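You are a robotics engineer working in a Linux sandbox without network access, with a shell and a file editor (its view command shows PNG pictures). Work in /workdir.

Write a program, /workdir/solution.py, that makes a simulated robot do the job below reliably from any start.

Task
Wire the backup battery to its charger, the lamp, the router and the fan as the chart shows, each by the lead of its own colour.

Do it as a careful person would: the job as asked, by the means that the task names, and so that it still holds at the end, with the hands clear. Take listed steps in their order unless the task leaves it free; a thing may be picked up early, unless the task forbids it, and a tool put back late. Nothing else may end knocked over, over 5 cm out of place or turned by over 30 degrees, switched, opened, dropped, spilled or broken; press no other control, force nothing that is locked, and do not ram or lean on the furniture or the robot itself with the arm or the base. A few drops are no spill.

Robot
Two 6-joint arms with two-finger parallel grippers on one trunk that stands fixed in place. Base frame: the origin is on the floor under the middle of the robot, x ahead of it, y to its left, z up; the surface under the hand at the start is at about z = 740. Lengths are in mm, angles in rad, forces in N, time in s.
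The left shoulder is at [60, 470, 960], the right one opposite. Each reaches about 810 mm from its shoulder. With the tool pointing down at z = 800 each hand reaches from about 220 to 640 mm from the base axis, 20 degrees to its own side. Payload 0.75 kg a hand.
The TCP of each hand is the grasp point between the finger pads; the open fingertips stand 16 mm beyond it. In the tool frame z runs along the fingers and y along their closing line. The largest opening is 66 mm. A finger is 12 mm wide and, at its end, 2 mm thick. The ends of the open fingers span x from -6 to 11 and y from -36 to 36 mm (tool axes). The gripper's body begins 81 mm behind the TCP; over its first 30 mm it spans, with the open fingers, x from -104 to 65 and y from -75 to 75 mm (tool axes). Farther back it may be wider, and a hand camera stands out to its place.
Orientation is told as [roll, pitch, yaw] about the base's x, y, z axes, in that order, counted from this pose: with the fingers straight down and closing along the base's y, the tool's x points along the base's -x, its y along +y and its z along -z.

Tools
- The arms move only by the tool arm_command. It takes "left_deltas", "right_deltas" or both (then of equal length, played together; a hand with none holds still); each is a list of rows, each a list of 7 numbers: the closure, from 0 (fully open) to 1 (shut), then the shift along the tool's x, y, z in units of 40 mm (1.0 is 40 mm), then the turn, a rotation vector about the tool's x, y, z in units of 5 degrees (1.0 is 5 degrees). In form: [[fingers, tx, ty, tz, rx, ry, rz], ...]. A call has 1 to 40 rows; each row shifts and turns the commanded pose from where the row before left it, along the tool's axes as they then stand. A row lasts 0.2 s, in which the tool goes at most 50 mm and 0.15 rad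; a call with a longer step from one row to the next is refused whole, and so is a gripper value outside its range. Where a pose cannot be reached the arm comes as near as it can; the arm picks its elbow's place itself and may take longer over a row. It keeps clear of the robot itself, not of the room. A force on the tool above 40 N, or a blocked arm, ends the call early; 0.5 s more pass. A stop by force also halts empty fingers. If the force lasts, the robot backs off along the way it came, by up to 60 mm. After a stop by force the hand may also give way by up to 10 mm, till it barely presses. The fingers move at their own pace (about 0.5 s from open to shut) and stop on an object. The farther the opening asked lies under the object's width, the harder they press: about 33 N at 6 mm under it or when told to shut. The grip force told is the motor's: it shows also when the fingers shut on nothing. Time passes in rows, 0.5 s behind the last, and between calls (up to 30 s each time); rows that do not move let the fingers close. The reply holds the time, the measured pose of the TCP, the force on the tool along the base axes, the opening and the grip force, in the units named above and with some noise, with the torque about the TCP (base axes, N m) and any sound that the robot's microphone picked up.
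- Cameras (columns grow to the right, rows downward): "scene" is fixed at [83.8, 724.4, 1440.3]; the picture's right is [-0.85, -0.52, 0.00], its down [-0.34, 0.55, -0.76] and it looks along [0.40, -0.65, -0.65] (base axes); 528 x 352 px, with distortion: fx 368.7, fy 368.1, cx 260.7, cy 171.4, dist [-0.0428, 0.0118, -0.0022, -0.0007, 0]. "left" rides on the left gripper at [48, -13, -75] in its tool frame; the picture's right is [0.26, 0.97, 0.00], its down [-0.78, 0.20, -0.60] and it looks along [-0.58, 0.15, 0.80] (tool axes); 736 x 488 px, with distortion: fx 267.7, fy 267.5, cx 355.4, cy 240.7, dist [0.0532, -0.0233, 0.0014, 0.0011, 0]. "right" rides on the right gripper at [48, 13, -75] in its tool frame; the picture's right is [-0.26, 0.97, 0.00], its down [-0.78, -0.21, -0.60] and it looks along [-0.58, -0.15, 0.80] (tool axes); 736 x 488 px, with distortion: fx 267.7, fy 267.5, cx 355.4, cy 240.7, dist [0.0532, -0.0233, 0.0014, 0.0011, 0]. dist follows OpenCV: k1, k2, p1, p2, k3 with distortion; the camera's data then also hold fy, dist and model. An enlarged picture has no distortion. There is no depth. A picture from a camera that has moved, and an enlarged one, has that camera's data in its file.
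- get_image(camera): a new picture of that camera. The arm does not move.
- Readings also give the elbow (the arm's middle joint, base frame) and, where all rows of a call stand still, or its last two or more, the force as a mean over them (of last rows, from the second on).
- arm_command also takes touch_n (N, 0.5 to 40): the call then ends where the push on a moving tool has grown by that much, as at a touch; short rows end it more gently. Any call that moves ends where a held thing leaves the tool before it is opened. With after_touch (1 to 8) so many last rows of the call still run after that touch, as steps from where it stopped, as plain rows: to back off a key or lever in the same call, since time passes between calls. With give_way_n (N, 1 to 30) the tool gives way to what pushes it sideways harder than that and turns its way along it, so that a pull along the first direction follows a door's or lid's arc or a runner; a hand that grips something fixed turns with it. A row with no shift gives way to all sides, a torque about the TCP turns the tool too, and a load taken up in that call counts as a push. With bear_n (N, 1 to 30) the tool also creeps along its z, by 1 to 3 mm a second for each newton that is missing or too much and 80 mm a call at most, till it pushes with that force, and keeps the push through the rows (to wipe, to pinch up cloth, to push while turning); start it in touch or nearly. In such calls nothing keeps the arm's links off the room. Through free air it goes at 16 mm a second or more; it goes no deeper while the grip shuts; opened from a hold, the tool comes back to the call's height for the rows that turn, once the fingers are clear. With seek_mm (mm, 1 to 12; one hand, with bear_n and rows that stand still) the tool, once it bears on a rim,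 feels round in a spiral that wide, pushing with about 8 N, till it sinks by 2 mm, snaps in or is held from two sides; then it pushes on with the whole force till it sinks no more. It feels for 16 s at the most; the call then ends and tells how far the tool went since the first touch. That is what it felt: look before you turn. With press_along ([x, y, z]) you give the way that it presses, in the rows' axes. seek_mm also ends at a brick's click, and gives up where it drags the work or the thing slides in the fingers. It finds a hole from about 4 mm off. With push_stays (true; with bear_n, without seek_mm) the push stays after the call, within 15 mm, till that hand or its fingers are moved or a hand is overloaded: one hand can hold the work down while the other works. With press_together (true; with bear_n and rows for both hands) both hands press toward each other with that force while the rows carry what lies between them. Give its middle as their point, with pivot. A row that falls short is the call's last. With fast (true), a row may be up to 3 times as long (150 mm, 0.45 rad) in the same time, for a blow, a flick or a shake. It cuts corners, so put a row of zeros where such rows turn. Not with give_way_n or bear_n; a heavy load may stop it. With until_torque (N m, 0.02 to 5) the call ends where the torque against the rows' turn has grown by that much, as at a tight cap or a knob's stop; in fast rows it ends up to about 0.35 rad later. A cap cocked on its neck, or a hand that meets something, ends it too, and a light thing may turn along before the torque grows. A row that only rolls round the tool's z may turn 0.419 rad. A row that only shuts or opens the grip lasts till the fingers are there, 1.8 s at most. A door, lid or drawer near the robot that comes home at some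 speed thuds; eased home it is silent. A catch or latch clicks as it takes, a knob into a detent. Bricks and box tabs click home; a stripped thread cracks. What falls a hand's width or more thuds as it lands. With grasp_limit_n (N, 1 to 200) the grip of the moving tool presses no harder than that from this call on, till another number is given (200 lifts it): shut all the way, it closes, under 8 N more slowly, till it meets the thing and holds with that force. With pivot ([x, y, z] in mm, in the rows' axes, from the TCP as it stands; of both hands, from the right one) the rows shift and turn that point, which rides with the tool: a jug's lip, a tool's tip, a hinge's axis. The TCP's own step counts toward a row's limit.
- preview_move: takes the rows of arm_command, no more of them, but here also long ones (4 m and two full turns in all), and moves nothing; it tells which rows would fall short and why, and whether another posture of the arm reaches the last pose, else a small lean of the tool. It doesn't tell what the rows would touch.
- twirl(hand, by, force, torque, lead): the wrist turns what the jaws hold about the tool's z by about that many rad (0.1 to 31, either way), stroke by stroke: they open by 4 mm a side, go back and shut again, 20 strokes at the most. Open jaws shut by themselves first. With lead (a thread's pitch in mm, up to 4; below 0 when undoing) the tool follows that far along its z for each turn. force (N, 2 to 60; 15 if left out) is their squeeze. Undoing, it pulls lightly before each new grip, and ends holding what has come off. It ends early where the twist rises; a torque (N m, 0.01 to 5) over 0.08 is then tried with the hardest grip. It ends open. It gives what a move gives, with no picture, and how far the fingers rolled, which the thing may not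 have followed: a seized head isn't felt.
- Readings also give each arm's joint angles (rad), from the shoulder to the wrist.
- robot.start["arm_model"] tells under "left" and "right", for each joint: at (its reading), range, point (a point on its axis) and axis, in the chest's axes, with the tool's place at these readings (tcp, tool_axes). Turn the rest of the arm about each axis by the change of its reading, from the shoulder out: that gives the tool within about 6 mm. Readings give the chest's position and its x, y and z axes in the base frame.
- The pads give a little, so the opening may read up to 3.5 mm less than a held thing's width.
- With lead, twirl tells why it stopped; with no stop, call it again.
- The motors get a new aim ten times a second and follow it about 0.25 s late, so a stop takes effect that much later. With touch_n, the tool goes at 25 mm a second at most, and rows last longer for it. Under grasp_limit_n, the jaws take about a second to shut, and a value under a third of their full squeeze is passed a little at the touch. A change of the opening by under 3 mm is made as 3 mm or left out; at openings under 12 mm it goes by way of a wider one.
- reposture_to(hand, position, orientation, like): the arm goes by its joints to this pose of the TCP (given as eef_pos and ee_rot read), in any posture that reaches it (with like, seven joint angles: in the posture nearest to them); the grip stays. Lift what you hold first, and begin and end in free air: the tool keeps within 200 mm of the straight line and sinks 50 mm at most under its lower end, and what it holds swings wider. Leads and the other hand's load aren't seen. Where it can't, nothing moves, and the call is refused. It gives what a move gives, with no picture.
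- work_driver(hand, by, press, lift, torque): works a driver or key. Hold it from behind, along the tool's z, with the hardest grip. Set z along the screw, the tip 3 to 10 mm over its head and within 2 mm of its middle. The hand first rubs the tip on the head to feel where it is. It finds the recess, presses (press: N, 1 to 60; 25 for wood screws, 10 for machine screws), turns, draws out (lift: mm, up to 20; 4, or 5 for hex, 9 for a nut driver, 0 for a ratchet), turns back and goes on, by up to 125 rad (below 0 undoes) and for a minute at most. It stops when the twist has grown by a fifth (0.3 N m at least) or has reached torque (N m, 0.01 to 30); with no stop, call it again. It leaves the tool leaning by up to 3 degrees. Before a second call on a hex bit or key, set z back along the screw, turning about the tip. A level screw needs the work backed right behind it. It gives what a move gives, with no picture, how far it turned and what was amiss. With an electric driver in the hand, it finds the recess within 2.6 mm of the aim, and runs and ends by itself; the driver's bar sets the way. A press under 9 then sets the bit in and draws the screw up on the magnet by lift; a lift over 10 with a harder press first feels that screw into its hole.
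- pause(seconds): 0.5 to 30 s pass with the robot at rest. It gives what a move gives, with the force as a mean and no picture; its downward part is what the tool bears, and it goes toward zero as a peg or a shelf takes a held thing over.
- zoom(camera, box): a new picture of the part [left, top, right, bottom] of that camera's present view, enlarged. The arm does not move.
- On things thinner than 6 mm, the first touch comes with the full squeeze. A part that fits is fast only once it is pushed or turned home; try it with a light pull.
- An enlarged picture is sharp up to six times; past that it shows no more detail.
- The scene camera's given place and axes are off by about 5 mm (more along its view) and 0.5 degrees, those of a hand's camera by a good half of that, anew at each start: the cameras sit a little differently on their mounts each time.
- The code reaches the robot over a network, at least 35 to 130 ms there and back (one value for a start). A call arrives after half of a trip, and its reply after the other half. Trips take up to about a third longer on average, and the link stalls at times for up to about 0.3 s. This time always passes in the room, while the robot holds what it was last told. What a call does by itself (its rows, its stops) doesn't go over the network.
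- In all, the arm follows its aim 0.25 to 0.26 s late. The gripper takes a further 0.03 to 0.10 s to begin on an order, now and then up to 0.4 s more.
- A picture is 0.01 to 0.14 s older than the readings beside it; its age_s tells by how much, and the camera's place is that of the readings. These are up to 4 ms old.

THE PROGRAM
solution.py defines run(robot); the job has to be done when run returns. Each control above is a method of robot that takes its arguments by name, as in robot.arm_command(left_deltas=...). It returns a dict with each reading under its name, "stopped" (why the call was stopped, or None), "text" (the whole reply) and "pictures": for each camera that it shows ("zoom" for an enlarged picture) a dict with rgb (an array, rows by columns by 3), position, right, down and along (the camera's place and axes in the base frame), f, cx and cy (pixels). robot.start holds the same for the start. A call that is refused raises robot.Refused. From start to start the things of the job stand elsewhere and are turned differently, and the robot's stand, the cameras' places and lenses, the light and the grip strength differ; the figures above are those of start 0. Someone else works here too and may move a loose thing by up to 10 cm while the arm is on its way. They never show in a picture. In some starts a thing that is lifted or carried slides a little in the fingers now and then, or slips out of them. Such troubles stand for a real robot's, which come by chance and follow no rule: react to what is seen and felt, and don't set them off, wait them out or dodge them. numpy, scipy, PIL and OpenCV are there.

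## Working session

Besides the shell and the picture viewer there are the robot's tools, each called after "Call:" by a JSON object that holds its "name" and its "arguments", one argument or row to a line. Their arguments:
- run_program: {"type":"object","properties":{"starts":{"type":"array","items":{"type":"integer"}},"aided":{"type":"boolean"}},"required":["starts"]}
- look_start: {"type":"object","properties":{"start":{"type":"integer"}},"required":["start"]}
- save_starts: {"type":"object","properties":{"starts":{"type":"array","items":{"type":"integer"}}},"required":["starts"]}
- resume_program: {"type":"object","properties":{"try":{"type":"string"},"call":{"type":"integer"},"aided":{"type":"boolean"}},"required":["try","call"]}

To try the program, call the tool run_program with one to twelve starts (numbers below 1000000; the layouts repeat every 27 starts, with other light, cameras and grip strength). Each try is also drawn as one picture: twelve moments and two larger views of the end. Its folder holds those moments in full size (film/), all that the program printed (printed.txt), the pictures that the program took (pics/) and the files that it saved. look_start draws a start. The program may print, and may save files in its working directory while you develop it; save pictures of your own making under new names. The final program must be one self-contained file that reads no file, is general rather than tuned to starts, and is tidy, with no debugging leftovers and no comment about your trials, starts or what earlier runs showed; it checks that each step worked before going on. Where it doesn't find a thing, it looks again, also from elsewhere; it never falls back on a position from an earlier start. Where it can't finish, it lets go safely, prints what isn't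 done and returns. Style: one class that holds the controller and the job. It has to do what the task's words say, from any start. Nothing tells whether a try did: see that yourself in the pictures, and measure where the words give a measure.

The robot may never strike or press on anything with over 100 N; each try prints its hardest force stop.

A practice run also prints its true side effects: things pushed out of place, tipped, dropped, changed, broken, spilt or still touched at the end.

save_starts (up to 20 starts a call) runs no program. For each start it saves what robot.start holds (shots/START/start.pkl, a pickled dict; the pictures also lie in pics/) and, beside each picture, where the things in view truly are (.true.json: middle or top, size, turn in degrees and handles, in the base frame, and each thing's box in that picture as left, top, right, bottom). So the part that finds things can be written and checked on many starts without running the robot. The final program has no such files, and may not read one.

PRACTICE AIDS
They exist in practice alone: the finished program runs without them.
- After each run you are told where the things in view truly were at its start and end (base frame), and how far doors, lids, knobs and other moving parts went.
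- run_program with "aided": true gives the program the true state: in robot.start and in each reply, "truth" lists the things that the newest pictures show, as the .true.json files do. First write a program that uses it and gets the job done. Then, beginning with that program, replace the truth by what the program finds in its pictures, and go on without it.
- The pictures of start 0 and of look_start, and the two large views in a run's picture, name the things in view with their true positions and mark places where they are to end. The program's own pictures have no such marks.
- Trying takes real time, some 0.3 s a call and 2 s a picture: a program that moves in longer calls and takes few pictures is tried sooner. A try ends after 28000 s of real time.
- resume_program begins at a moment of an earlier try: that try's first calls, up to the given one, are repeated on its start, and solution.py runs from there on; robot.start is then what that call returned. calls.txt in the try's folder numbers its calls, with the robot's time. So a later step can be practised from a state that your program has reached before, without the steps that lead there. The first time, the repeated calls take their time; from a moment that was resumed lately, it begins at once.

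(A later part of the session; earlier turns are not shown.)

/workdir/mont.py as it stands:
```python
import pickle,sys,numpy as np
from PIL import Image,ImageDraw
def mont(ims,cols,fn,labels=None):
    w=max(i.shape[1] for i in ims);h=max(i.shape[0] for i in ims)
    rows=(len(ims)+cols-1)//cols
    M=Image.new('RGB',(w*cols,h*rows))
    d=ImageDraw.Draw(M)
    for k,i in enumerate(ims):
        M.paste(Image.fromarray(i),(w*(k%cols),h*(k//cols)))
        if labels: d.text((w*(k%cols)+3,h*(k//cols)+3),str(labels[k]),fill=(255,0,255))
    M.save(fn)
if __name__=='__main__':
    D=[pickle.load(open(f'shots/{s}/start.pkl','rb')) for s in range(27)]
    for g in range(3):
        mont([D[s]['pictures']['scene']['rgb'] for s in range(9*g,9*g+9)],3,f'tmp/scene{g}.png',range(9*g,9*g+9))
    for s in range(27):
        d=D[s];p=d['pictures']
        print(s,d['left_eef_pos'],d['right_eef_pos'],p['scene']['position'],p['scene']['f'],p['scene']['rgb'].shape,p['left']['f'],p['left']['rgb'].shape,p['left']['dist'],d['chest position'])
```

```bash
cd /workdir && sed -n 1,260p src/e_job.py
```

```text
    def loose_plugs(self, view, colour, low, high):
        """The plugs that lie in front of the board, without those in its sockets."""
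        seated = [unit(mouth - inward * BODY / 2 - view.p) for mouth, inward in map(self.socket, self.filled)]
        return [plug for plug in find_plugs(view, colour, low, high)
                if (middle_of(plug) - self.board[:3]) @ heading(self.board[3]) < -5
                and all(np.linalg.norm(np.cross(middle_of(plug) - view.p, ray)) > 12 for ray in seated)]

    def search(self, colour, count, y):
        """Looks over the table, beginning near y, till it has seen so many loose plugs of a colour."""
        found = []
        for side_y, (x, lean) in sorted(product((350, 140, -140, -350), ((400, 0.1), (310, -0.1), (440, 0.25))),
                                        key=lambda spot: abs(spot[0] - y)):
            arm = self.use(self.arms[side_y < 0])
            if self.go(arm, self.elsewhere() + [x, side_y, TABLE + 200], attitude(0, lean)):
                for plug in self.loose_plugs(self.look(arm), colour, (160, side_y - 280), (660, side_y + 280)):
                    if plug.match > 0.7 and all(np.linalg.norm(middle_of(plug) - middle_of(p)) > 12 for p in found):
                        found.append(plug)
            if len(found) >= count:
                break
        return sorted(found, key=lambda plug: -plug.match)[:count]

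    def elsewhere(self):
        """A shift of the viewpoint that changes with each setback."""
        return np.array([0, (0, 45, -45)[self.setbacks % 3], 0])

    def use(self, arm):
        """Gets the other arm out of this one's way."""
        for other in self.arms:
            if other is not arm and np.linalg.norm(self.tool(other).p - [350, 330 * other.side, 1000]) > 50:
                self.park(other)
        return arm

    # Planning

    def rate(self, arm, poses):
        """Joint angles and cost of each of some poses, for either bend of the wrist."""
        p, R = map(np.array, zip(*poses))
        q, cost = postures(arm, p, R)
        return q, cost + unease(self.clearance(p, R), 4, 18)

    def rate_descent(self, arm, poses):
        """Joint angles over each of some poses, and the cost of coming down from there."""
        q, cost = self.rate(arm, [(p + UP * up, R) for up in (LIFT, 0) for p, R in poses])
        high, low = np.split(q, 2, 1)
        return high, sum(np.split(cost, 2, 1)) / 2 + unease(-np.abs(high - low).max(2), -1.2, -0.4)

    def plan_entry(self, arm, hold, number, start):
        """The best roll about the plug for pushing it into a socket, coming from the joint angles start."""
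        mouth, inward = self.socket(number)
        rolls = np.linspace(-0.8, 0.8, 17)
        q, cost = self.rate(arm, [carrying(hold, front, self.board[3], roll) for front in
                                  (mouth - inward * STANDOFF + UP * 22, mouth + inward * 2) for roll in rolls])
        (far, near), cost = np.split(q, 2, 1), sum(np.split(cost, 2, 1)) / 2 + (rolls / 0.6) ** 2
        twist = np.abs((far - start)[..., 3] + (far - start)[..., 5])
        cost += 0.1 * np.abs(far - start).sum(2) + unease(-twist, -7, -2)
        cost += unease(-np.abs(far - near).max(2), -1, -0.3)
        best = np.unravel_index(cost.argmin(), cost.shape)
        return NS(arm=arm, hold=hold, cost=cost[best], q=far[best], roll=rolls[best[1]])

    def plan_pick(self, arm, plug, number):
        """The ways in which an arm can take a plug, each with its cost up to the socket."""
        to_board = np.sign(self.board[3] - yaw_of(plug.axis))
        grips = np.array(list(product(np.linspace(-0.35, 0.65, 11), to_board * np.array([0, 0.25, 0.5]))))
        high, cost = self.rate_descent(arm, [taking(plug, *grip) for grip in grips])
        cost = cost + ((grips[:, 0] - 0.5) / 0.25) ** 2 + 10 * np.abs(grips[:, 1])
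        for bend, i in np.argwhere(cost < cost.min() + 6):
            entry = self.plan_entry(arm, usual_hold(grips[i, 0]), number, high[bend, i])
            yield NS(arm=arm, plug=plug, number=number, lean=grips[i, 0], skew=grips[i, 1], q=high[bend, i],
                     cost=cost[bend, i] + min(entry.cost, 15))

    def hindrance(self, plug, number):
        """The cost of other leads that lie across a plug, or that its cord would hook on the way to a socket."""
        if landing(plug.crossings) is None:
            return 60
        along = (plug.front - self.board[:3]) @ heading(self.board[3] + np.pi / 2)
        between = sum((ALONG[k] - along) * (ALONG[k] - ALONG[number]) < 0 for k in self.filled)
        return 33 if between > 1 and len(plug.crossings) else np.sum(np.abs(plug.crossings) < 30) / 3

    def plan_drag(self, plug, number, cord, room):
        """Where to pull the first of some places on a cord, so that its plug trails into the open, facing the board."""
        place, (mouth, inward) = cord[0], self.socket(number)
        ends = place.point - [heading(self.board[3] + angle) * far
                              for angle in np.linspace(-1.4, 1.4, 15) for far in range(30, 141, 20)]
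        towards = unit((plug.front - ends) * [1, 1, 0])
        fronts = ends + towards * place.length
        cost = (unease(room(np.linspace(place.point, ends, 12)).min(0), 9, 22)
                + 2 * unease(room(np.linspace(fronts, fronts - towards * BODY, 4)).min(0), -5, 30)
                + 2 * unease((mouth - fronts) @ inward, 0, 75) + 10 * (1 - towards @ inward)
                + unease(np.sum((plug.front - fronts) * towards, 1), 5, 25) + unease(ends[:, 0] - STAND[1, 0], 75, 130)
                + np.linalg.norm(mouth - fronts, axis=1) / 60)
        for k in self.filled.intersection(sockets_of(plug.colour)):
            # The lead's other end is plugged in, so the cord must not be drawn taut.
            far_end = self.socket(k)[0] - inward * (BODY + BOOT)
            tether = max(np.linalg.norm([place.point, far_end] - bend.point, axis=1).sum() for bend in cord)
            cost += unease(tether - np.linalg.norm(ends - far_end, axis=1), 0, 25)
        best = cost.argmin()
        return NS(end=ends[best], yaw=yaw_of(towards[best]),
                  cost=cost[best] + 2 * unease(room(place.point[None])[0], 16, 32) + place.length / 40)

    def plan_haul(self, plug, number, cord, room):
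        """The best arm, grip on the cord and end of the pull."""
        options = []
        for i, place in enumerate(cord):
            drag = self.plan_drag(plug, number, cord[i:], room)
            for skew, lean in product((0, 0.4, -0.4, np.pi), (0.0, 0.25)):
                yaw, hold = place.yaw + skew, usual_hold(lean, 0)
                swing = np.clip(np.sin(drag.yaw - place.yaw - np.sin(skew)), -0.7, 0.7)
                options.append(NS(first=carrying(hold, place.point, yaw), cost=drag.cost + 6 * np.sin(skew) ** 2,
                                  last=carrying(hold, drag.end + UP * 8, yaw + swing)))
        plans = []
        for arm in self.arms if options else ():
            first, cost = self.rate_descent(arm, [option.first for option in options])
            last, more = self.rate(arm, [option.last for option in options])
            cost += more / 2 + unease(-np.abs(last - first).max(2), -2, -1) + [option.cost for option in options]
            plans += [(cost[bend, i], arm, first[bend, i], options[i]) for bend, i in np.argwhere(cost < np.inf)]
        if not plans:
            raise RuntimeError("its cord lies where no hand can take it")
        log('haul cost', min(plan[0] for plan in plans))
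        return min(plans, key=lambda plan: plan[0])[1:]

    # Handling a plug

    def opening(self, arm):
        return self.reply[arm.hand + "_opening"]

    def hover(self, plan):
        """Stands just over a plug and finds it anew from there."""
        plug, (p, R) = plan.plug, taking(plan.plug, plan.lean, plan.skew)
        self.shift(plan.arm, p + UP * 30, R)
        view = self.look(plan.arm)
        cover = other_leads(colour_masks(view.rgb), plug.colour)
        fresh = lying_plug(view, plug.colour, middle_of(plug), yaw_of(plug.axis), cover)
        log('hover', fresh and (fresh.front, 'moved', middle_of(fresh) - middle_of(plug), round(fresh.match, 2)))
        if not fresh or fresh.match < 0.6 or fresh.axis @ plug.axis < 0.9:
            raise RuntimeError("the plug is not where it was seen")
        return fresh

    def touch_down(self, arm, p, R):
        """Lowers the open fingers to the table."""
        self.shift(arm, p + UP * 30, R)
        self.shift(arm, p + UP * 5, R, 5, free=False)
        heights = [np.inf, np.inf]
        for up in np.arange(2, -10, -1.5):
            self.shift(arm, p + UP * up, R, 3, free=False)
            heights.append(self.tool(arm).p[2] - p[2])
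            if heights[-1] < -0.7 or up < -2 and (heights[-3] - heights[-1] < 0.5 or heights[-1] > 5):
                break
        log('down', np.array(heights[2:]))
        if heights[-1] > 3.5:
            raise RuntimeError("something lies under the fingers")

    def close_on(self, arm, least, most):
        """Shuts the fingers, and checks the width of what they hold."""
        self.relax(arm)
        self.grip(arm, 1.0)
        log('grip', self.opening(arm), self.reply[arm.hand + '_finger_force'])
        if not least < self.opening(arm) < most:
            self.let_go(arm)
            raise RuntimeError("the fingers missed their grip")

    def pick(self, plan):
        """Takes a plug, keeping clear of any lead that crosses it, and tells how it sits in the fingers."""
        arm, crossed = self.use(plan.arm), plan.plug.crossings
        arm.closure = OPEN
        self.travel(arm, plan.q)
        plug = self.hover(plan)
        p, R = taking(plug, plan.lean, plan.skew)
        p[2] += self.lying_height() - middle_of(plug)[2]
        ahead, offset = heading(yaw_of(plug.axis)), landing(crossed) or 0
        self.touch_down(arm, p + ahead * offset, R)
        if offset:
            self.shift(arm, p + UP, R, 3, free=False)
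            self.shift(arm, p - UP, R, 3, free=False)
        log('cross', crossed[[0, -1]] if len(crossed) else '', -offset, self.tool(arm).p - p, 'skew', plan.skew)
        self.close_on(arm, *PLUG_WIDTH)
        if np.sum(crossed > offset) > 1:
            # Another lead crosses ahead of the fingers: the plug is drawn out from under it.
            p = p - ahead * np.clip(self.clearance((p - ahead * 45)[None], R[None])[0] + 35, 10, 45)
            self.shift(arm, p + UP * 2, R, 5, free=False)
        inward = heading(self.board[3])
        self.shift(arm, p + UP * LIFT - inward * max(0, 50 - (self.board[:3] - p) @ inward), R)
        return self.measure(arm, NS(colour=plug.colour, **vars(usual_hold(plan.lean))))

    def measure(self, arm, hold):
        """Finds the plug between the fingers."""
        if self.opening(arm) < PLUG_WIDTH[0]:
            raise RuntimeError("the plug slipped out of the fingers")
        tool, axes = self.tool(arm), plug_axes(hold.axis)
        view = self.look(arm, tool.p + tool.R @ (hold.front - hold.axis * 20), 3.0)
        view.p, view.R = (view.p - tool.p) @ tool.R @ axes, (tool.R @ axes).T @ view.R
        plug = held_plug(view, hold.colour, hold.front @ axes, arm.side)
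        log('held', plug and (axes @ plug.front, 'change', plug.front - hold.front @ axes, plug.axis, round(plug.match, 2)))
        if plug is None or plug.match < 0.55:
            raise RuntimeError("the plug cannot be made out in the fingers")
        if share_covered(view, plug) > 0.05:
            raise RuntimeError("another lead is caught in the fingers")
        return NS(colour=hold.colour, front=axes @ plug.front, axis=axes @ plug.axis)

    def sight_socket(self, arm, hold, number, roll):
        """Measures a socket's mouth through the gap between the fingers."""
        mouth, inward = self.socket(number)
        p, R = carrying(hold, mouth - inward * 38, self.board[3], roll)
        self.shift(arm, p - R[:, 1] * 9 * arm.side, R, 8)
        ring = fit_ring(self.look(arm, mouth, 4), mouth, inward, 0.01, (3, 2, 1.5, 1, 0.6, 0.4, 0.4), 1.0)
        log('ring', ring and (ring.centre - mouth, round(ring.rim, 2), round(ring.hole, 2)))
        if ring is None or ring.rim + ring.hole < 0.8 or np.linalg.norm(ring.centre - mouth) > 6:
            raise RuntimeError("the socket cannot be made out")
        return ring.centre

    def press_in(self, arm, hold, mouth, roll, limits, overrun):
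        """Feeds the plug along the socket's axis till it snaps home.

        limits are the hardest push before and after the pin is in; overrun is how far the hand may go past home.
        """
        yaw, ahead, width = self.board[3], heading(0), self.opening(arm)
        axes = turn(UP * yaw)

        def joints(place):
            return inverse(arm, *carrying(hold, mouth + axes @ place, yaw, roll), arm.q + arm.offsets)[0] - arm.offsets

        def front():
            tool = self.tool(arm)
            return (tool.p + tool.R @ hold.front - mouth) @ axes

        way = np.tanh((joints(0 * ahead) - joints(-20 * ahead)) / 0.006)
        slack = arm.lag.mean(0) + way * (arm.lag[1] - arm.lag[0]) / 2
        bias = free_bias = np.zeros(3)
        push, stops, home = 0.0, 0, False
        for _ in range(50):
            place = front()
            step = 3.0 if place[0] < -PIN - 8 else 1.0 if place[0] < -PIN - 1 and np.hypot(*place[1:]) > 0.6 else 2.0
            goal = ahead * (place[0] + step)
            aim = joints(goal + bias) + slack + push * axes[:, 0] @ self.tool(arm).J[:3] / STIFFNESS
            ran = self.send(arm, [aim] if stops else eased(arm.aim, aim))
            log('   ', front(), 'push %.1f' % push, bias, np.array(self.reply[arm.hand + '_wrist_force']))
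            if home or self.opening(arm) < width - 1.5:
                break
            home = "heard: snap" in self.reply["text"]
            stops += not ran
            miss, touching = goal - front(), goal[0] > -PIN - 2
            bias = bias + 0.4 * np.clip(miss, -1.2, 1.2)
            if touching:
                # The hole guides the pin from here on: steering against it would jam it.
                bias = np.clip(bias, free_bias - [0, 0.7, 2], free_bias + [0, 0.7, 2])
                push = max(0.0, push + 1.2 * miss[0] + 3 * (not ran))
            else:
                free_bias = bias
            astray = front()[0] > overrun or touching and np.hypot(*miss[1:]) > 4
            limit = np.interp(front()[0], (1 - PIN, 3 - PIN), limits)
            if astray or home and not ran or push > limit:
                break
        outcome = NS(home=home, inside=front()[0] > 4 - PIN, firm=push > limits[1])
        self.relax(arm)
        return outcome

    def relax(self, arm):
        """Takes all push out of the joints."""
        self.send(arm, eased(arm.aim, at_rest(arm)))
```

```bash
cd /workdir && sed -n 260,480p src/e_job.py; cat src/dev.py; cat src/t5.py
```

```text
    def seat(self, arm, hold, number):
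        """Carries a held plug to a socket, pushes it home and lets go of it."""
        inward = heading(self.board[3])
        for aside, up in ((0, 0), (0, 0), (0, 0.9), (0, -0.9), (0.8, 0), (-0.8, 0)):
            entry = self.plan_entry(arm, hold, number, arm.q + arm.offsets)
            log('entry', round(entry.cost, 1), round(entry.roll, 1), entry.q)
            if entry.cost == np.inf:
                return self.lay_down(arm, number)
            self.travel(arm, entry.q)
            hold = self.measure(arm, hold)
            mouth = self.sight_socket(arm, hold, number, entry.roll) + [0, aside, up]
            self.shift(arm, *carrying(hold, mouth - inward * 28, self.board[3], entry.roll), 3)
            outcome = self.press_in(arm, hold, mouth, entry.roll, BODY_PUSH, 3)
            if outcome.home:
                self.filled.add(number)
                self.home.add(number)
                return self.let_go(arm)
            log('>> miss', number, outcome, file=self.look(arm, mouth, 3) and None)
            if outcome.inside:
                self.let_go(arm)
                return self.secure(number)
            tool = self.tool(arm)
            self.shift(arm, tool.p - inward * 30, tool.R, 3, free=False)
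        raise RuntimeError("the plug does not go in")

    def push_home(self, number, gap):
        """Takes a plug that sticks in a socket by its boot and pushes on its body's rear, where it cannot slide."""
        mouth, inward = self.socket(number)
        entry = min((self.plan_entry(arm, usual_hold(lean, *BOOT_GRIP), number, arm.q + arm.offsets)
                     for arm in self.arms for lean in (0.2, 0.35, 0.5)), key=lambda entry: entry.cost)
        if entry.cost == np.inf:
            raise RuntimeError("the socket cannot be reached")
        arm, stroke = self.use(entry.arm), inward * (gap + 3)
        arm.closure = OPEN
        self.travel(arm, entry.q)
        p, R = carrying(entry.hold, mouth - stroke, self.board[3], entry.roll)
        self.shift(arm, p + R @ plug_axes(entry.hold.axis)[:, 2] * 28, R)
        self.shift(arm, p, R, 3)
        log('boot', arm.hand, entry.hold.axis, entry.roll, entry.q, self.tool(arm).p - p, file=self.look(arm, mouth - inward * 35, 3) and None)
        self.close_on(arm, 0.5, PLUG_WIDTH[1])
        self.relax(arm)
        tool = self.tool(arm)
        droop = (1.5, 2.5, 0)[self.setbacks % 3] * (gap > HOME_GAP[1])
        goal = tool.p + tool.R @ entry.hold.front + stroke + UP * droop
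        outcome = self.press_in(arm, entry.hold, goal, entry.roll, BOOT_PUSH, 7)
        log('>> pushed', number, outcome, file=self.look(arm, mouth - inward * 30, 3) and None)
        self.let_go(arm)
        if not (outcome.home or outcome.firm and gap < HOME_GAP[1]):
            raise RuntimeError("the plug does not go home")
        self.home.add(number)

    def let_go(self, arm):
        """Opens the fingers a little and draws them away, to above all cords."""
        self.relax(arm)
        self.grip(arm, OPEN)
        tool = self.tool(arm)
        self.shift(arm, tool.p - tool.R[:, 2] * 40 + UP * max(0, TABLE + 55 - tool.p[2]), tool.R)

    def lay_down(self, arm, number):
        """Lays a held plug on the table before a socket, where either hand can take it afresh."""
        mouth, inward = self.socket(number)
        places = [mouth - inward * back + [0, aside * arm.side, BODY_R - SOCKET_HEIGHT]
                  for back in (80, 130, 180) for aside in range(-120, 161, 40)]
        poses = [carrying(usual_hold(0.3), place, self.board[3]) for place in places]
        q, cost = self.rate(arm, [(p + UP * LIFT, R) for p, R in poses])
        cost = cost + self.rate(arm, poses)[1] + np.linalg.norm(places - mouth, axis=1) / 30
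        if cost.min() == np.inf:
            raise RuntimeError("the socket cannot be reached with this grip")
        bend, best = np.unravel_index(cost.argmin(), cost.shape)
        self.travel(arm, q[bend, best])
        self.shift(arm, poses[best][0] + UP * 3, poses[best][1], 6, free=False)
        self.let_go(arm)

    def haul(self, plug, number):
        """Draws a plug that is hard to take into the open by its cord."""
        arm, views = self.use(self.arms[int(plug.front[1] < 0)]), []
        for back, lean in ((60, 0.2), (150, 0.05), (210, -0.2)):
            spot = [max(self.socket(number)[0][0] - back, 300), plug.front[1], TABLE + 210]
            self.go(arm, self.elsewhere() + spot, attitude(self.board[3], lean))
            views.append(self.look(arm))
        cord, room = table_map(views, plug, self.lying_height(), *self.socket(number))
        arm, q, drag = self.plan_haul(plug, number, cord, room)
        log('haul', arm.hand, 't', self.reply['t'], plug.front, plug.axis, drag.first[0], drag.last[0], q)
        self.use(arm).closure = NARROW
        self.travel(arm, q)
        self.touch_down(arm, *drag.first)
        self.close_on(arm, -1, 7)
        self.shift(arm, drag.first[0] + UP * 15, drag.first[1], 3, free=False)
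        self.shift(arm, *drag.last, 6, free=False)
        self.let_go(arm)

    # The job

    @contextmanager
    def attempt(self, subject):
        """Tells of a step that fails, and gets the hands ready for another go."""
        try:
            yield
        except self.troubles as trouble:
            print(f"{subject}: {trouble}.")
            self.setbacks += 1
            self.free_hands()

    def wire(self, colour):
        """Plugs in whichever ends of a lead are loose."""
        for _ in range(8):
            empty = [k for k in sockets_of(colour) if k not in self.filled]
            if not empty:
                return
            with self.attempt(f"The {colour} lead"):
                plugs = self.search(colour, len(empty), np.mean([self.socket(k)[0][1] for k in empty]))
                if len(plugs) < len(empty) and any(map(self.secure, empty)):
                    continue
                if not plugs:
                    self.setbacks += 1
                    return print(f"The {colour} lead: no loose plug is to be seen.")
                plan = self.choose(plugs, empty)
                self.tried.append(plan)
                if plan.arm:
                    log('==', plan.number, colour, plan.arm.hand, 't', self.reply['t'], plan.plug.front, plan.plug.axis, round(plan.lean, 2), round(plan.cost, 1), plan.q)
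                    self.seat(plan.arm, self.pick(plan), plan.number)
                else:
                    self.haul(plan.plug, plan.number)

    def free_hands(self):
        """Puts down whatever a hand still holds, clear of the board, and lifts the hands off the table."""
        for arm in self.arms:
            if arm.closure == 1 and self.opening(arm) > 1:
                tool, inward = self.tool(arm), heading(self.board[3])
                spot = tool.p - inward * max(0, 90 - (self.board[:3] - tool.p) @ inward)
                with suppress(*self.troubles):
                    self.shift(arm, spot, tool.R, 5, free=False)
                    self.shift(arm, np.append(spot[:2], self.lying_height() + 22), tool.R, 5, free=False)
            if arm.closure == 1 or self.tool(arm).p[2] < TABLE + 70:
                with suppress(*self.troubles):
                    self.let_go(arm)

    def gap_at(self, number):
        """How far a plug stands out of a socket, seen from either side if in doubt; None if it holds no plug."""
        mouth, inward = self.socket(number)
        arm, gaps = self.use(self.arms[int(mouth[1] < 0)]), []
        for aside in (0, 40, -40):
            if self.go(arm, mouth - inward * 75 + [0, aside, 135], attitude(self.board[3], 0.35)):
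                plug = seated_plug(self.look(arm, mouth - inward * 20, 2.0), SOCKETS[number][3], mouth, inward)
                gaps += [plug.gap] if plug else []
                log('seen', number, plug and (round(float(plug.match), 2), round(float(plug.gap), 1)))
            if gaps and max(gaps) < HOME_GAP[0]:
                break
        return np.median(gaps) if gaps else None

    def secure(self, number):
        """Looks at a socket and pushes its plug home if there is any doubt. Tells whether it holds one."""
        gap = self.gap_at(number)
        if gap is None or gap > HOME_GAP[0]:
            self.home.discard(number)
        if gap is None:
            self.filled.discard(number)
            return False
        self.filled.add(number)
        if number not in self.home:
            self.push_home(number, gap)
        return True

    def choose(self, plugs, empty):
        """The best next step: a way to take a plug or, as a plan without an arm, a haul. Left plug, left socket."""
        def distance(plug, number):
            return np.linalg.norm(plug.front - self.socket(number)[0])

        plugs = sorted(plugs, key=lambda plug: -plug.front[1])
        numbers = empty if len(plugs) == len(empty) else [min(empty, key=lambda k: distance(plugs[0], k))]
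        plans = []
        for plug, number in zip(plugs, numbers):
            tried = [plan for plan in self.tried if plan.number == number]
            plans.append(NS(arm=None, plug=plug, number=number, cost=30 + sum(-8 if t.arm else 12 for t in tried)))
            drag = max([distance(other, number) for other in plugs if other is not plug], default=0)
            for plan in (plan for arm in self.arms for plan in self.plan_pick(arm, plug, number)):
                again = sum(2 + 2 * (t.arm is plan.arm) * (1 + (abs(t.lean - plan.lean) < 0.15))
                            for t in tried if t.arm)
                plan.cost += drag / 40 + self.hindrance(plug, number) + again + 10 * (1 - plug.match)
                plans.append(plan)
        return min(plans, key=lambda plan: plan.cost)

    def find_board(self):
        """Surveys with each arm, again and from elsewhere if it has seen too few sockets."""
        for arm in self.arms:
            self.park(arm)
        for arm, aside in product(self.arms[::-1], (0, 90, -90)):
            if sum(sighting.arm is arm for sighting in self.sightings) < 12:
                self.survey(self.use(arm), aside)
                log(len(self.sightings), self.board, np.degrees(arm.offsets), arm.mount)
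        if self.board is None:
            raise RuntimeError("the sockets are nowhere to be seen")

    def work(self):
        """Wires the leads in their order, checks every socket by sight and makes good what is amiss."""
        for _ in range(4):
            with self.attempt("The board"):
                self.find_board()
                for colour in LEADS:
                    self.wire(colour)
            for number in sorted(self.filled, reverse=True):
                with self.attempt(f"The {SOCKETS[number][0]} socket"):
                    self.secure(number)
            if len(self.home) == len(SOCKETS):
                break
        for arm in self.arms:
            with suppress(*self.troubles):
                self.park(arm)
        missing = [socket[0] for number, socket in enumerate(SOCKETS) if number not in self.home]
        print("Not plugged in: " + ", ".join(missing) + "." if missing else "All four leads are plugged in.")


def run(robot):
    Wiring(robot).work()


# ---- dev recorder
import pickle, time, sys, os
np.set_printoptions(precision=2, suppress=True, linewidth=220)
VIEWS=[]
_look=Wiring.look
def look(self,arm,*a,**k):
    v=_look(self,arm,*a,**k);v.marks=[];v.who=sys._getframe(1).f_code.co_name;v.hand=arm.hand;v.t=self.reply['t'];v.tool=self.tool(arm);v.done=set(self.filled);v.sockets=None if self.board is None else [self.socket(k) for k in range(8)];VIEWS.append(v)
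    if len(VIEWS)>4: VIEWS[-5].rgb=VIEWS[-5].rgb.astype(np.uint8)
    return v
Wiring.look=look
_fp=fit_plug
def fit_plug(view,*a,**k):
    r=_fp(view,*a,**k)
    if r and hasattr(view,'marks'): view.marks.append((plug_outline(view,r.front,r.axis)[0],r.match));view.fp=(a,k)
    return r
_fr=fit_ring
def fit_ring(view,*a,**k):
    r=_fr(view,*a,**k)
    if r and hasattr(view,'marks') and (r.rim>.7 or view.who!='survey'): view.marks.append((project(view,r.centre+np.r_[spokes(r.normal,36)*RING,spokes(r.normal,12)*HOLE]),r.rim));view.fr=(a,k)
    return r
fit_ring=fit_ring
_note=Wiring.note
def note(self,reply):
    _note(self,reply)
    for l in reply['text'].split('\n'):
        if not l.startswith(('t:','left_','right_','chest','left joints','right joints','stops so')): print('   >> t=%.0f'%reply['t'],l[:200])
Wiring.note=note
CALLS=[]
_send=Wiring.send
def send(self,arm,aims,*a,**k):
    q0,a0=arm.q,arm.aim;r=_send(self,arm,aims,*a,**k);f=sys._getframe(1);who=[]
    while f and len(who)<4: who.append(f.f_code.co_name);f=f.f_back
    h=arm.hand;R=self.reply
    CALLS.append(dict(hand=h,t=R['t'],who=who,q0=q0,a0=a0,q=arm.q,aim=aims[-1],ran=r,F=np.array(R[h+'_wrist_force']),T=np.array(R[h+'_wrist_torque']),J=forward(arm,arm.q).J,p=self.tool(arm).p,lag=arm.lag.copy(),snap='heard: snap' in R['text'],open=R[h+'_opening']))
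    return r
Wiring.send=send
def dump():
    os.makedirs('ov',exist_ok=True)
    for i,v in enumerate(VIEWS):
        im=v.rgb.clip(0,255).astype(np.uint8);v.rgb=cv2.imencode('.jpg',im,[cv2.IMWRITE_JPEG_QUALITY,97,cv2.IMWRITE_JPEG_SAMPLING_FACTOR,cv2.IMWRITE_JPEG_SAMPLING_FACTOR_444])[1]
        for P,m in v.marks:
            if m>.55 or v.f>400:
                for u in P: cv2.circle(im,tuple(int(x) for x in np.clip(u,-1e4,1e4).round()),1 if v.f>400 else 0,(0,255,0) if m>.7 else (255,0,255),-1)
        cv2.imwrite('ov/%03d_%s_%s_%d.jpg'%(i,v.who,v.hand[0],v.t),im[::-1,::-1,::-1],[cv2.IMWRITE_JPEG_QUALITY,92])
    pickle.dump(VIEWS,open('views.pkl','wb'));pickle.dump(CALLS,open('calls.pkl','wb'))
def log(*a,**k):
    print(*[y for x in a for y in (x if isinstance(x,tuple) else [x])],**k)
_hp=held_plug
def held_plug(view,*a):
    r=_hp(view,*a);view.hp=a;view.marks=[(plug_outline(view,r.front,r.axis)[0],r.match)] if r else [];return r
_run=run
def run(robot):
    import io,contextlib
    f=io.StringIO()
    try:
        with contextlib.redirect_stdout(f): _run(robot)
    finally:
        open('log.txt','w').write(f.getvalue());dump()
        print('\n'.join(l[:70] for l in f.getvalue().split('\n') if l.startswith(('The','DONE','Not','All')) or ('>>' in l and 'snap' not in l)))


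# ---- experiment: stop the first presses early
_pi=Wiring.press_in
def press_in(self,arm,hold,mouth,roll,limits,overrun):
    return _pi(self,arm,hold,mouth,roll,limits,overrun if overrun>3 else -5.5)
Wiring.press_in=press_in
def work(self):
    self.find_board()
    for c in ("red","yellow"): self.wire(c)
    for _ in range(2):
        for k in self.filled-self.home:
            with self.attempt('The socket'): self.secure(k)
    print('DONE',self.home)
    for arm in self.arms: self.park(arm)
Wiring.work=work
```

```bash
cd /workdir && ls runs | tail -15 && cat pl.py mo.py ov.py ed.py pz.py && python pl.py 028 75 | cut -c1-200 | head -150
```

```text
027_start40
027_start42
027_start45
028_start41
028_start46
028_start47
028_start48
028_start50
028_start52
028_start53
028_start67
028_start74
028_start75
028_start77
028_start78
import re,sys,glob,numpy as np
# compact log: pl.py run start [regex-from] [n]
f=glob.glob('runs/%03d_start%s/log.txt'%(int(sys.argv[1]),sys.argv[2]))[0];out=[];L=[]
for l in open(f):
    m=re.match(r'\s+\[\s*(\S+)\s+(\S+)\s+([^\]\s]+)\s*\] push (\S+) \[.*?\] \[(.*)\]',l)
    if m:
        if float(m[1])>-11.5: out.append('%.1f(%.1f,%.1f)%.0f/%.0f'%(float(m[1]),float(m[2]),float(m[3]),float(m[4]),np.linalg.norm([float(x) for x in m[5].split()])))
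    elif 'heard: snap' in l: out.append('SNAP')
    elif l.startswith('    ['): pass
    else:
        if out: L.append('   '+(' '.join(out) if 'SNAP' not in out or len(sys.argv)>5 else 'SNAP '+out[-1]));out=[]
        L.append(re.sub(r'\s+',' ',l.strip())[:200])
i=[k for k,l in enumerate(L) if re.search(sys.argv[3],l)][0] if len(sys.argv)>3 else 0
print('\n'.join(L[i:i+(int(sys.argv[4]) if len(sys.argv)>4 else 999)]))
# mo.py run start:i,j,k ...
from mont import *
import glob,sys
F=[glob.glob('runs/%03d_start%s/ov/%03d_*'%(int(sys.argv[1]),a.split(':')[0],int(i)))[0] for a in sys.argv[2:] for i in a.split(':')[1].split(',')]
c=3 if len(F)>4 else 2;W=540 if c==3 else 736
mont([np.array(Image.open(f).resize((W,W*2//3),Image.LANCZOS)) for f in F],c,'tmp/a.png',[f[5:] for f in F])
import sys,glob,re
from mont import *
run=sorted(glob.glob('runs/%03d_start%s'%(int(sys.argv[1].split('_')[0]),sys.argv[1].split('_')[1] if '_' in sys.argv[1] else '*')))[0]
F=sorted(glob.glob(run+'/ov/*.jpg'));s=sys.argv[2]
if re.match(r'^[-\d:]+$',s) and ':' in s: F=eval('F['+s+']')
elif re.match(r'^[-\d,]+$',s): F=[F[int(i)] for i in s.split(',')]
else: F=[f for f in F if re.search(s,f.split('/')[-1])]
cols=int(sys.argv[3]) if len(sys.argv)>3 else 3;W=min(736,1500//cols)
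mont([np.array(Image.open(f).resize((W,W*2//3),Image.LANCZOS)) for f in F],cols,'tmp/a.png',[f.split('/')[-1][:-4] for f in F]);print(len(F))
def sub(f,pairs):
    f='src/'+f+'.py';s=open(f).read()
    for a,b in pairs:
        assert s.count(a)==1,(f,a,s.count(a))
        s=s.replace(a,b)
    open(f,'w').write(s)
def method(f,name,text):
    """replace a def (function or method) by text"""
    import re
    f='src/'+f+'.py';s=open(f).read()
    m=re.search(r'^( *)def %s\(.*\n(?:(?:\1 +.*)?\n)*'%name,s,re.M);old=m[0].rstrip('\n')
    open(f,'w').write(s.replace(old,text.strip('\n')))
import re,glob,sys,numpy as np
np.set_printoptions(precision=2,suppress=True,linewidth=200)
P=[]
for f in sorted(glob.glob('runs/0%s_*/log.txt'%sys.argv[1])):
    cur=None;snap=False
    for l in open(f):
        m=re.match(r'== (\d) \w+ (\w+)',l)
        if m:k=int(m[1]);hand=m[2]
        m=re.match(r'entry \S+ (\S+) \[(.*)\]',l)
        if m: cur=dict(f=f[5:-8],k=k,hand=hand,roll=float(m[1]),q=np.array(m[2].split(),float),rows=[],snap=None);P.append(cur);snap=False
        if l.startswith(('boot','seen')): cur=None
        if 'heard: snap' in l and cur: cur['snap']=len(cur['rows'])
        m=re.match(r'\s+\[\s*(\S+)\s+(\S+)\s+([^\]\s]+)\s*\] push (\S+)',l)
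        if m and cur:
            x,y,z,p=map(float,m.groups());c,s=np.cos(cur['roll']),np.sin(cur['roll']);cur['rows'].append((x,(c*y+s*z)*(1 if hand=='left' else -1),-s*y+c*z,p))
P=[p for p in P if p['rows']]
for p in P:p['rows']=np.array(p['rows'])
S=[p for p in P if p['snap'] and p['snap']<len(p['rows'])]
print(len(P),len(S),'push at snap',np.percentile([p['rows'][p['snap'],3] for p in S],[10,50,75,90,97]))
def st(n,A):A=np.array(A);print(n,len(A),A.mean(0),A.std(0))
st('free',[p['rows'][p['rows'][:,0]<-11.5][-1] for p in P])
for a,b in((-11,-9.5),(-9.5,-8),(-8,-6),(-6,-4)): st('x %s'%a,[r for p in S for r in p['rows'][:p['snap']] if a<r[0]<=b])
for a,b in((0,10),(10,14),(14,18),(18,40)):
    T=[p for p in S if a<p['rows'][p['snap'],3]<=b]
    if T: st('before %d'%a,[p['rows'][p['snap']-1] for p in T]);st('  after',[p['rows'][-1] for p in T])
for p in P:
    if not p['snap']: print(p['f'],p['k'],p['hand'],p['roll'],p['q'][1:3],'free',p['rows'][p['rows'][:,0]<-11.5][-1,1:3],'end',p['rows'][-1])
A=np.array([[1,p['q'][1],abs(p['roll']),p['rows'][p['rows'][:,0]<-11.5][-1,2],p['rows'][p['rows'][:,0]<-7][-1,2],p['rows'][p['snap'],3]] for p in S])
print(np.corrcoef(A[:,1:].T)[-1])
29 [507.28 -27.08 780.35 -0.07] [ 0. 0.42 0.32 -4.54 1.14 -2.74] [ 0.01 -0.01 -0. -0.58 0.4 1.04]
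53 [497.75 -15.78 781.33 -0.04] [ 1.72 0.4 -0.61 -4.07 0.79 -1.32] [-0. -0. 0. -2.35 -0.07 -0.7 ]
== 2 red left t 78.4 [359.86 -53.56 745.96] [ 1. -0.07 -0.01] 0.55 7.8 [ 1.25 0.87 1.11 2.54 -1.02 -1.68]
hover [357.97 -52.53 744.6 ] moved [-1.9 0.81 -1.16] 0.95
down [ 4.66 3.17 -1.27]
cross 0 [-0.5 0.39 -1.27] skew 0.0
grip 11.5 33.0
held [-12.67 -0.57 23.16] change [ 0.89 -0.57 -0.17] [ 1. 0.01 -0. ] 0.93
entry 0.2 0.0 [ 1.01 0.64 1.57 2.44 -0.72 -1.7 ]
held [-12.66 -0.55 23.29] change [ 0.06 0.03 -0.11] [ 1. -0. 0.] 0.91
ring [-0.18 1.86 -1.16] 0.61 0.96
   SNAP -1.4(0.1,0.1)16/30
== 0 red left t 156.3 [378.81 255. 746.88] [ 0.99 -0.13 -0.01] 0.55 1.3 [ 0.8 0.19 2.38 1.91 -0.35 -1.34]
hover [377.68 255.66 746.07] moved [-1.16 0.5 -0.72] 0.93
down [ 2.36 -0.01 -0.01 -0.15]
cross 0 [ 0.78 -0.9 -0.15] skew 0.0
grip 11.5 33.3
held [-10.1 -0.74 22.21] change [-1.8 -0.74 -0.69] [ 1. 0. -0.01] 0.93
entry 0.3 0.2 [ 0.56 0.28 2.27 1.91 -0.45 -1.59]
held [-10.22 -0.69 22.38] change [ 0.2 0.04 -0.09] [ 1. -0. 0.] 0.95
ring [-0.48 2.17 -0.52] 1.0 0.39
   SNAP 0.8(-0.3,0.2)18/34
== 3 yellow left t 233.9 [329.18 24.31 747.13] [ 0.83 -0.56 -0.01] 0.45 5.7 [ 1.13 0.5 1.77 -0.46 0.52 0.89]
hover [328.19 24.85 745.22] moved [-1.05 0.46 -1.88] 0.99
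down [ 2.03 0.35 -0.67 -0.66 -0.75]
cross 0 [-0.14 0.72 -0.75] skew 0.0
grip 11.5 33.1
held [-10.93 -0.88 21.15] change [-1.35 -0.88 -1.53] [ 1. -0.01 -0.02] 0.95
entry 0.8 -0.3 [ 0.98 0.66 1.52 -0.45 0.49 1.35]
held [-10.5 -0.98 20.5 ] change [-0.68 -0.1 0.39] [ 1. 0. -0.01] 0.95
ring [-0.57 0.89 -1.13] 1.0 0.67
   SNAP -1.4(-0.4,0.6)16/37
== 1 yellow left t 304.8 [442.1 189.19 746.99] [ 0.99 -0.16 -0.01] 0.55 2.0 [ 0.79 0.39 2.03 2.25 -0.41 -1.73]
hover [440.5 190.75 746.15] moved [-1.6 1.62 -0.75] 0.92
down [1.69 1.31 0.04 0.12 0.2 ]
cross [-84. -76.] 0 [ 1.37 -1.73 0.2 ] skew 0.0
grip 11.5 32.7
held [-9.2 -0.81 22.32] change [-2.5 -0.81 -1.26] [ 1. 0. -0.03] 0.91
entry 1.4 0.6 [ 0.98 0.65 1.69 2.21 -1.11 -1.83]
held [-9.21 -0.75 22.33] change [0.01 0.06 0. ] [ 1. -0. 0.01] 0.86
ring [-1.79 2.39 -0.33] 0.76 0.5
   SNAP 0.4(0.4,-0.4)13/31
== 6 white right t 384.4 [ 402.11 -340.58 746.2 ] [1. 0.06 0. ] 0.65 4.5 [ 0.55 0.14 2.55 1.12 -0.32 -0.7 ]
hover [ 398.93 -340.83 745.82] moved [-3.18 -0.1 0. ] 0.93
down [ 3.67 1.56 1.06 -1.26]
cross 0 [ 1.3 -0.87 -1.26] skew -0.0
grip 11.5 32.9
held [-10.44 1.64 22.35] change [-1.88 1.64 1.5 ] [ 1. -0. -0.02] 0.95
entry 0.2 0.0 [ 0.85 0.36 2.18 1.82 -0.52 -1.08]
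held [-10.41 1.62 22.34] change [-0.03 -0.03 -0.02] [ 1. -0. -0.] 0.9
ring [-0.01 0.48 -0.36] 0.78 0.81
   SNAP -1.5(-0.0,-0.2)12/24
== 4 white right t 455.8 [ 372.34 -165.25 747.12] [ 0.96 -0.29 -0.02] 0.55 0.5 [ 1.06 0.44 1.93 -0.78 0.81 1.92]
hover [ 370.68 -165.17 746.92] moved [-1.62 0.19 0.19] 0.92
down [ 3.03 1.69 0.41 -1.23]
cross 0 [-0.28 1.77 -1.23] skew 0.0
grip 11.5 32.8
held [-13. 1.53 20.31] change [-0.31 1.53 2.44] [ 1. -0.01 -0.04] 0.93
entry 0.3 0.2 [ 1.04 0.65 1.59 -0.82 0.59 1.76]
held [-12.87 1.54 20.11] change [-0.22 0.01 0.1 ] [ 1. -0. -0.] 0.89
ring [-0.42 -0.15 0.53] 1.0 0.81
   SNAP -1.5(0.3,0.2)11/32
== 7 blue right t 521.2 [ 437.84 -424.45 744.85] [ 0.81 -0.59 -0.03] 0.65 8.4 [ 0.46 0.27 2.33 1.88 -0.6 -0.95]
hover [ 435.36 -424.16 744.87] moved [-2.69 0.01 -0.1 ] 0.98
down [ 4.16 1.99 0.9 -1.46]
cross 0 [ 1.08 0.34 -1.46] skew 0.0
grip 11.2 32.9
held [-10.43 1.52 23.4 ] change [-1.25 1.52 0.65] [ 1. -0.01 -0.02] 0.97
entry 0.2 -0.1 [ 0.54 0.2 2.5 1.34 -0.43 -0.89]
held [-10.19 1.53 23.05] change [-0.4 0.01 0.13] [ 1. -0. -0.] 0.95
ring [ 0.55 -0.03 -1.22] 0.74 0.65
   SNAP -1.7(0.2,-0.3)9/19
The blue lead: its cord lies where no hand can take it.
The blue lead: its cord lies where no hand can take it.
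The blue lead: its cord lies where no hand can take it.
The blue lead: its cord lies where no hand can take it.
The blue lead: its cord lies where no hand can take it.
haul cost 9.727128037348637
haul right t 642.8 [ 483.3 -124.98 746.32] [ 0.41 -0.91 0. ] [448.64 -63.77 757.56] [ 389.13 -100.84 765.56] [ 0.9 0.88 1.01 -0.26 1.24 1.55]
>> t=659 stopped in row 11 (right hand): the force on the tool passed its limit at 40 N (the readings are from after the stop); the commanded pose is now the measured one
The blue lead: stopped in row 11 (right hand): the force on the tool passed its limit at 40 N (the readings are from after the stop); the commanded pose is now the measured one.
The blue lead: its cord lies where no hand can take it.
seen 7 0.99 0.3
seen 6 1.0 0.1
seen 4 1.0 1.6
seen 3 0.97 0.8
seen 2 1.0 0.5
seen 1 1.0 0.3
seen 0 1.0 0.1
The blue lead: its cord lies where no hand can take it.
The blue lead: its cord lies where no hand can take it.
The blue lead: its cord lies where no hand can take it.
The blue lead: its cord lies where no hand can take it.
haul cost 12.772675396746793
haul right t 750.7 [ 483.19 -125.18 746.47] [ 0.41 -0.91 0. ] [439.61 -53.82 757.56] [ 388.65 -101.92 765.56] [ 0.92 0.87 1.04 -0.26 1.2 1.45]
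>> t=759 stopped in row 8 (right hand): the force on the tool passed its limit at 40 N (the readings are from after the stop); the commanded pose is now the measured one
The blue lead: stopped in row 8 (right hand): the force on the tool passed its limit at 40 N (the readings are from after the stop); the commanded pose is now the measured one.
haul cost 21.62987243274451
haul right t 773.4 [ 483.64 -124.62 746.25] [ 0.42 -0.91 -0.01] [436.6 -49.83 757.56] [385.65 -97.91 765.56] [ 0.92 0.86 1.04 -0.26 1.18 1.41]
down [22.66 21.84 21.22 20.16]
The blue lead: something lies under the fingers.
haul cost 23.658683068536234
haul right t 808.4 [ 483.96 -125.12 746. ] [ 0.39 -0.92 -0.01] [439.61 -49.82 757.56] [388.65 -97.91 765.56] [ 0.92 0.87 1.02 -0.26 1.2 1.43]
>> t=820 stopped in row 13 (right hand): the force on the tool passed its limit at 40 N (the readings are from after the stop); the commanded pose is now the measured one
The blue lead: stopped in row 13 (right hand): the force on the tool passed its limit at 40 N (the readings are from after the stop); the commanded pose is now the measured one.
haul cost 20.433570532473794
haul right t 834.5 [ 483.16 -125.95 746.6 ] [ 0.39 -0.92 0. ] [434.59 -48.85 757.56] [ 390.25 -149.77 765.56] [ 0.93 0.85 1.07 -0.26 1.16 1.37]
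down [8.98 6.12 3.95 3.01 2.45 2.25 1.56 1.28]
>> t=859 heard: pop
grip 0.0 25.5
seen 7 0.97 0.3
seen 6 1.0 0.2
seen 4 0.97 10.2
seen 4 0.96 11.8
seen 4 0.79 11.2
boot right [-0.88 0. 0.48] 0.09999999999999998 [ 1.06 0.68 1.5 -0.62 0.73 1.55] [ 0.34 0.75 -0.54]
grip 0.0 25.3
The battery ROUTER socket: the fingers missed their grip.
seen 3 1.0 1.0
seen 2 1.0 0.5
seen 1 1.0 0.3
seen 0 1.0 0.1
The blue lead: its cord lies where no hand can take it.
The blue lead: its cord lies where no hand can take it.
The blue lead: its cord lies where no hand can take it.
The blue lead: its cord lies where no hand can take it.
The blue lead: its cord lies where no hand can take it.
The blue lead: its cord lies where no hand can take it.
The blue lead: its cord lies where no hand can take it.
The blue lead: its cord lies where no hand can take it.
seen 7 0.99 0.2
seen 6 1.0 0.2
seen 4 0.94 11.3
seen 4 0.96 11.7
seen 4 0.83 11.3
boot right [-0.88 0. 0.48] 0.09999999999999998 [ 1.06 0.68 1.5 -0.62 0.73 1.55] [1.2 3.46 1.51]
grip 0.0 25.5
The battery ROUTER socket: the fingers missed their grip.
seen 3 1.0 0.8
seen 2 0.97 0.6
seen 1 1.0 0.3
seen 0 1.0 0.0
The blue lead: its cord lies where no hand can take it.
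The blue lead: its cord lies where no hand can take it.
The blue lead: its cord lies where no hand can take it.
The blue lead: its cord lies where no hand can take it.
The blue lead: its cord lies where no hand can take it.
The blue lead: its cord lies where no hand can take it.
The blue lead: its cord lies where no hand can take it.
The blue lead: its cord lies where no hand can take it.
```

```bash
cd /workdir && ls runs/028_start75/ov | sed -n '55,100p' | tr '\n' ' '
```

```text
054_search_r_588.jpg 055_haul_r_590.jpg 056_haul_r_592.jpg 057_haul_r_594.jpg 058_search_r_597.jpg 059_haul_r_600.jpg 060_haul_r_602.jpg 061_haul_r_603.jpg 062_search_r_607.jpg 063_haul_r_609.jpg 064_haul_r_611.jpg 065_haul_r_613.jpg 066_search_r_616.jpg 067_haul_r_619.jpg 068_haul_r_621.jpg 069_haul_r_623.jpg 070_search_r_626.jpg 071_haul_r_628.jpg 072_haul_r_630.jpg 073_haul_r_632.jpg 074_search_r_636.jpg 075_haul_r_638.jpg 076_haul_r_640.jpg 077_haul_r_642.jpg 078_search_r_666.jpg 079_haul_r_668.jpg 080_haul_r_671.jpg 081_haul_r_672.jpg 082_gap_at_r_677.jpg 083_gap_at_r_680.jpg 084_gap_at_r_683.jpg 085_gap_at_l_691.jpg 086_gap_at_l_693.jpg 087_gap_at_l_696.jpg 088_gap_at_l_699.jpg 089_search_r_706.jpg 090_haul_r_708.jpg 091_haul_r_711.jpg 092_haul_r_712.jpg 093_search_r_716.jpg 094_haul_r_718.jpg 095_haul_r_720.jpg 096_haul_r_722.jpg 097_search_r_725.jpg 098_haul_r_727.jpg 099_haul_r_730.jpg 
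```

```bash
cd /workdir && ls runs/028_start75/ov | sed -n '40,55p' | tr '\n' ' '; python mo.py 028 75:49,54,55,56
```

```text
039_search_r_384.jpg 040_hover_r_395.jpg 041_measure_r_413.jpg 042_measure_r_416.jpg 043_sight_socket_r_419.jpg 044_search_r_455.jpg 045_hover_r_462.jpg 046_measure_r_479.jpg 047_measure_r_482.jpg 048_sight_socket_r_485.jpg 049_search_r_521.jpg 050_hover_r_530.jpg 051_measure_r_548.jpg 052_measure_r_550.jpg 053_sight_socket_r_553.jpg 054_search_r_588.jpg 
```

View /workdir/tmp/a.png

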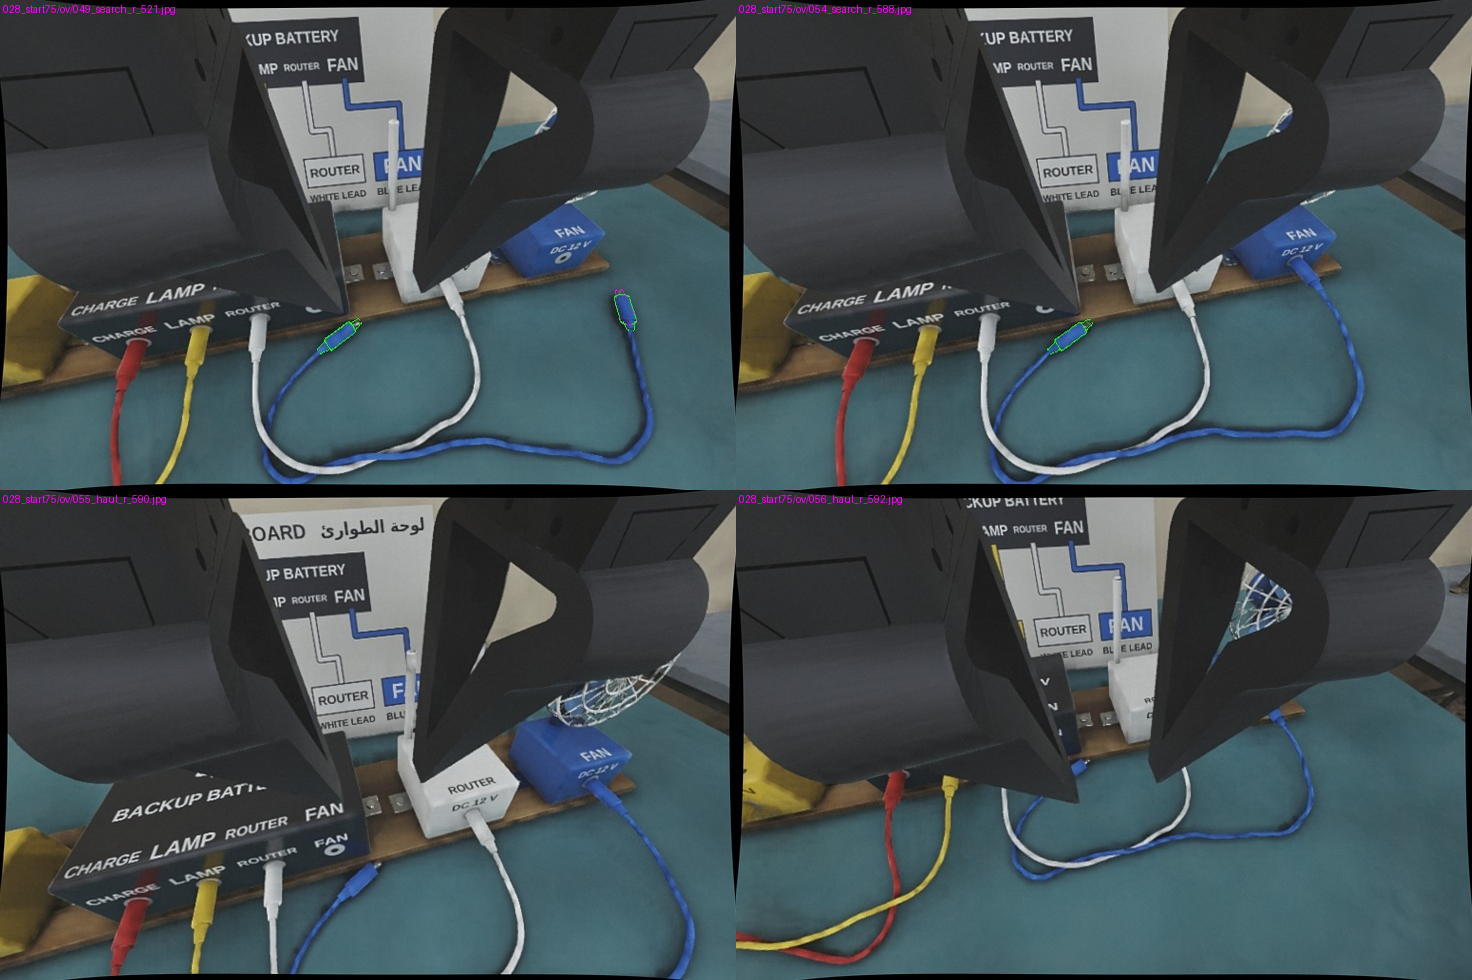

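```bash
cd /workdir && python mo.py 028 75:39,44,45,46; cat hv.py ds.py
```

```text
from ds import *
import time
exec(open('src/d_class.py').read()+open('src/e_job.py').read())
log=print
ims=[]
for r,s,ii,c,n in eval(sys.argv[1]):
    V=[v for v in views('%03d_start%d'%(r,s),['search','haul']) if int(v.name.split(':')[1]) in ii];v=V[0]
    st=pickle.load(open('shots/%d/start.pkl'%(s%27),'rb'))
    W=Wiring(NS(start=st,Refused=KeyError))
    W.board=np.r_[(v.sockets[3][0]+v.sockets[4][0])/2,yaw_of(v.sockets[0][1])];W.done=v.done
    P=[p for v in V for p in W.loose_plugs(v,c,(160,v.tool.p[1]-280),(660,v.tool.p[1]+280)) if p.match>.7];plug=min(P,key=lambda p:np.linalg.norm(p.front-W.socket(n)[0]))
    t=time.time();cord,room=table_map(V,plug,W.lying_height())
    low=plug.front[:2]-[330,230]
    im=np.max([top_view(v,low,low+459.5,W.lying_height()) for v in V],0)
    g=np.stack(np.meshgrid(np.arange(460),np.arange(460),indexing='ij'),-1)+low
    im=(im*(0.7+np.minimum(room(g),30)[...,None]/50)).clip(0,255).astype(np.uint8)
    I=lambda x:tuple(int(a) for a in (x[:2]-low)[::-1])
    for q in cord: cv2.line(im,I(q.point),I(q.point+5*heading(q.yaw)),(0,255,0),1)
    try:
        arm,q,d=W.plan_haul(plug,n,cord,room);print(s,arm.hand,d.first[0],d.last[0],time.time()-t)
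        for (a,A),col in ((d.first,(255,0,255)),(d.last,(255,128,0))):
            for sg in(1,-1): cv2.line(im,I(a+A@[-6,12*sg,16]),I(a+A@[11,12*sg,16]),col,2)
    except Trouble as e: print(s,e)
    ims.append(im[::-1,::-1])
mont(ims,3,'tmp/a.png',['']*len(ims))
import pickle,glob,sys
exec(''.join(open(f'src/{n}.py').read() for n in('a_head','b_vision','c_body')))
from mont import mont
np.set_printoptions(precision=2,suppress=True,linewidth=220)
def views(pat,who):
    out=[]
    for f in sorted(glob.glob(f'runs/{pat}/views.pkl')):
        for i,v in enumerate(pickle.load(open(f,'rb'))):
            if v.who in who:
                v.rgb=cv2.imdecode(v.rgb,1).astype(np.float32);v.name=f.split('/')[1].replace('start','').lstrip('0')+':%d'%i;out.append(v)
    return out
```

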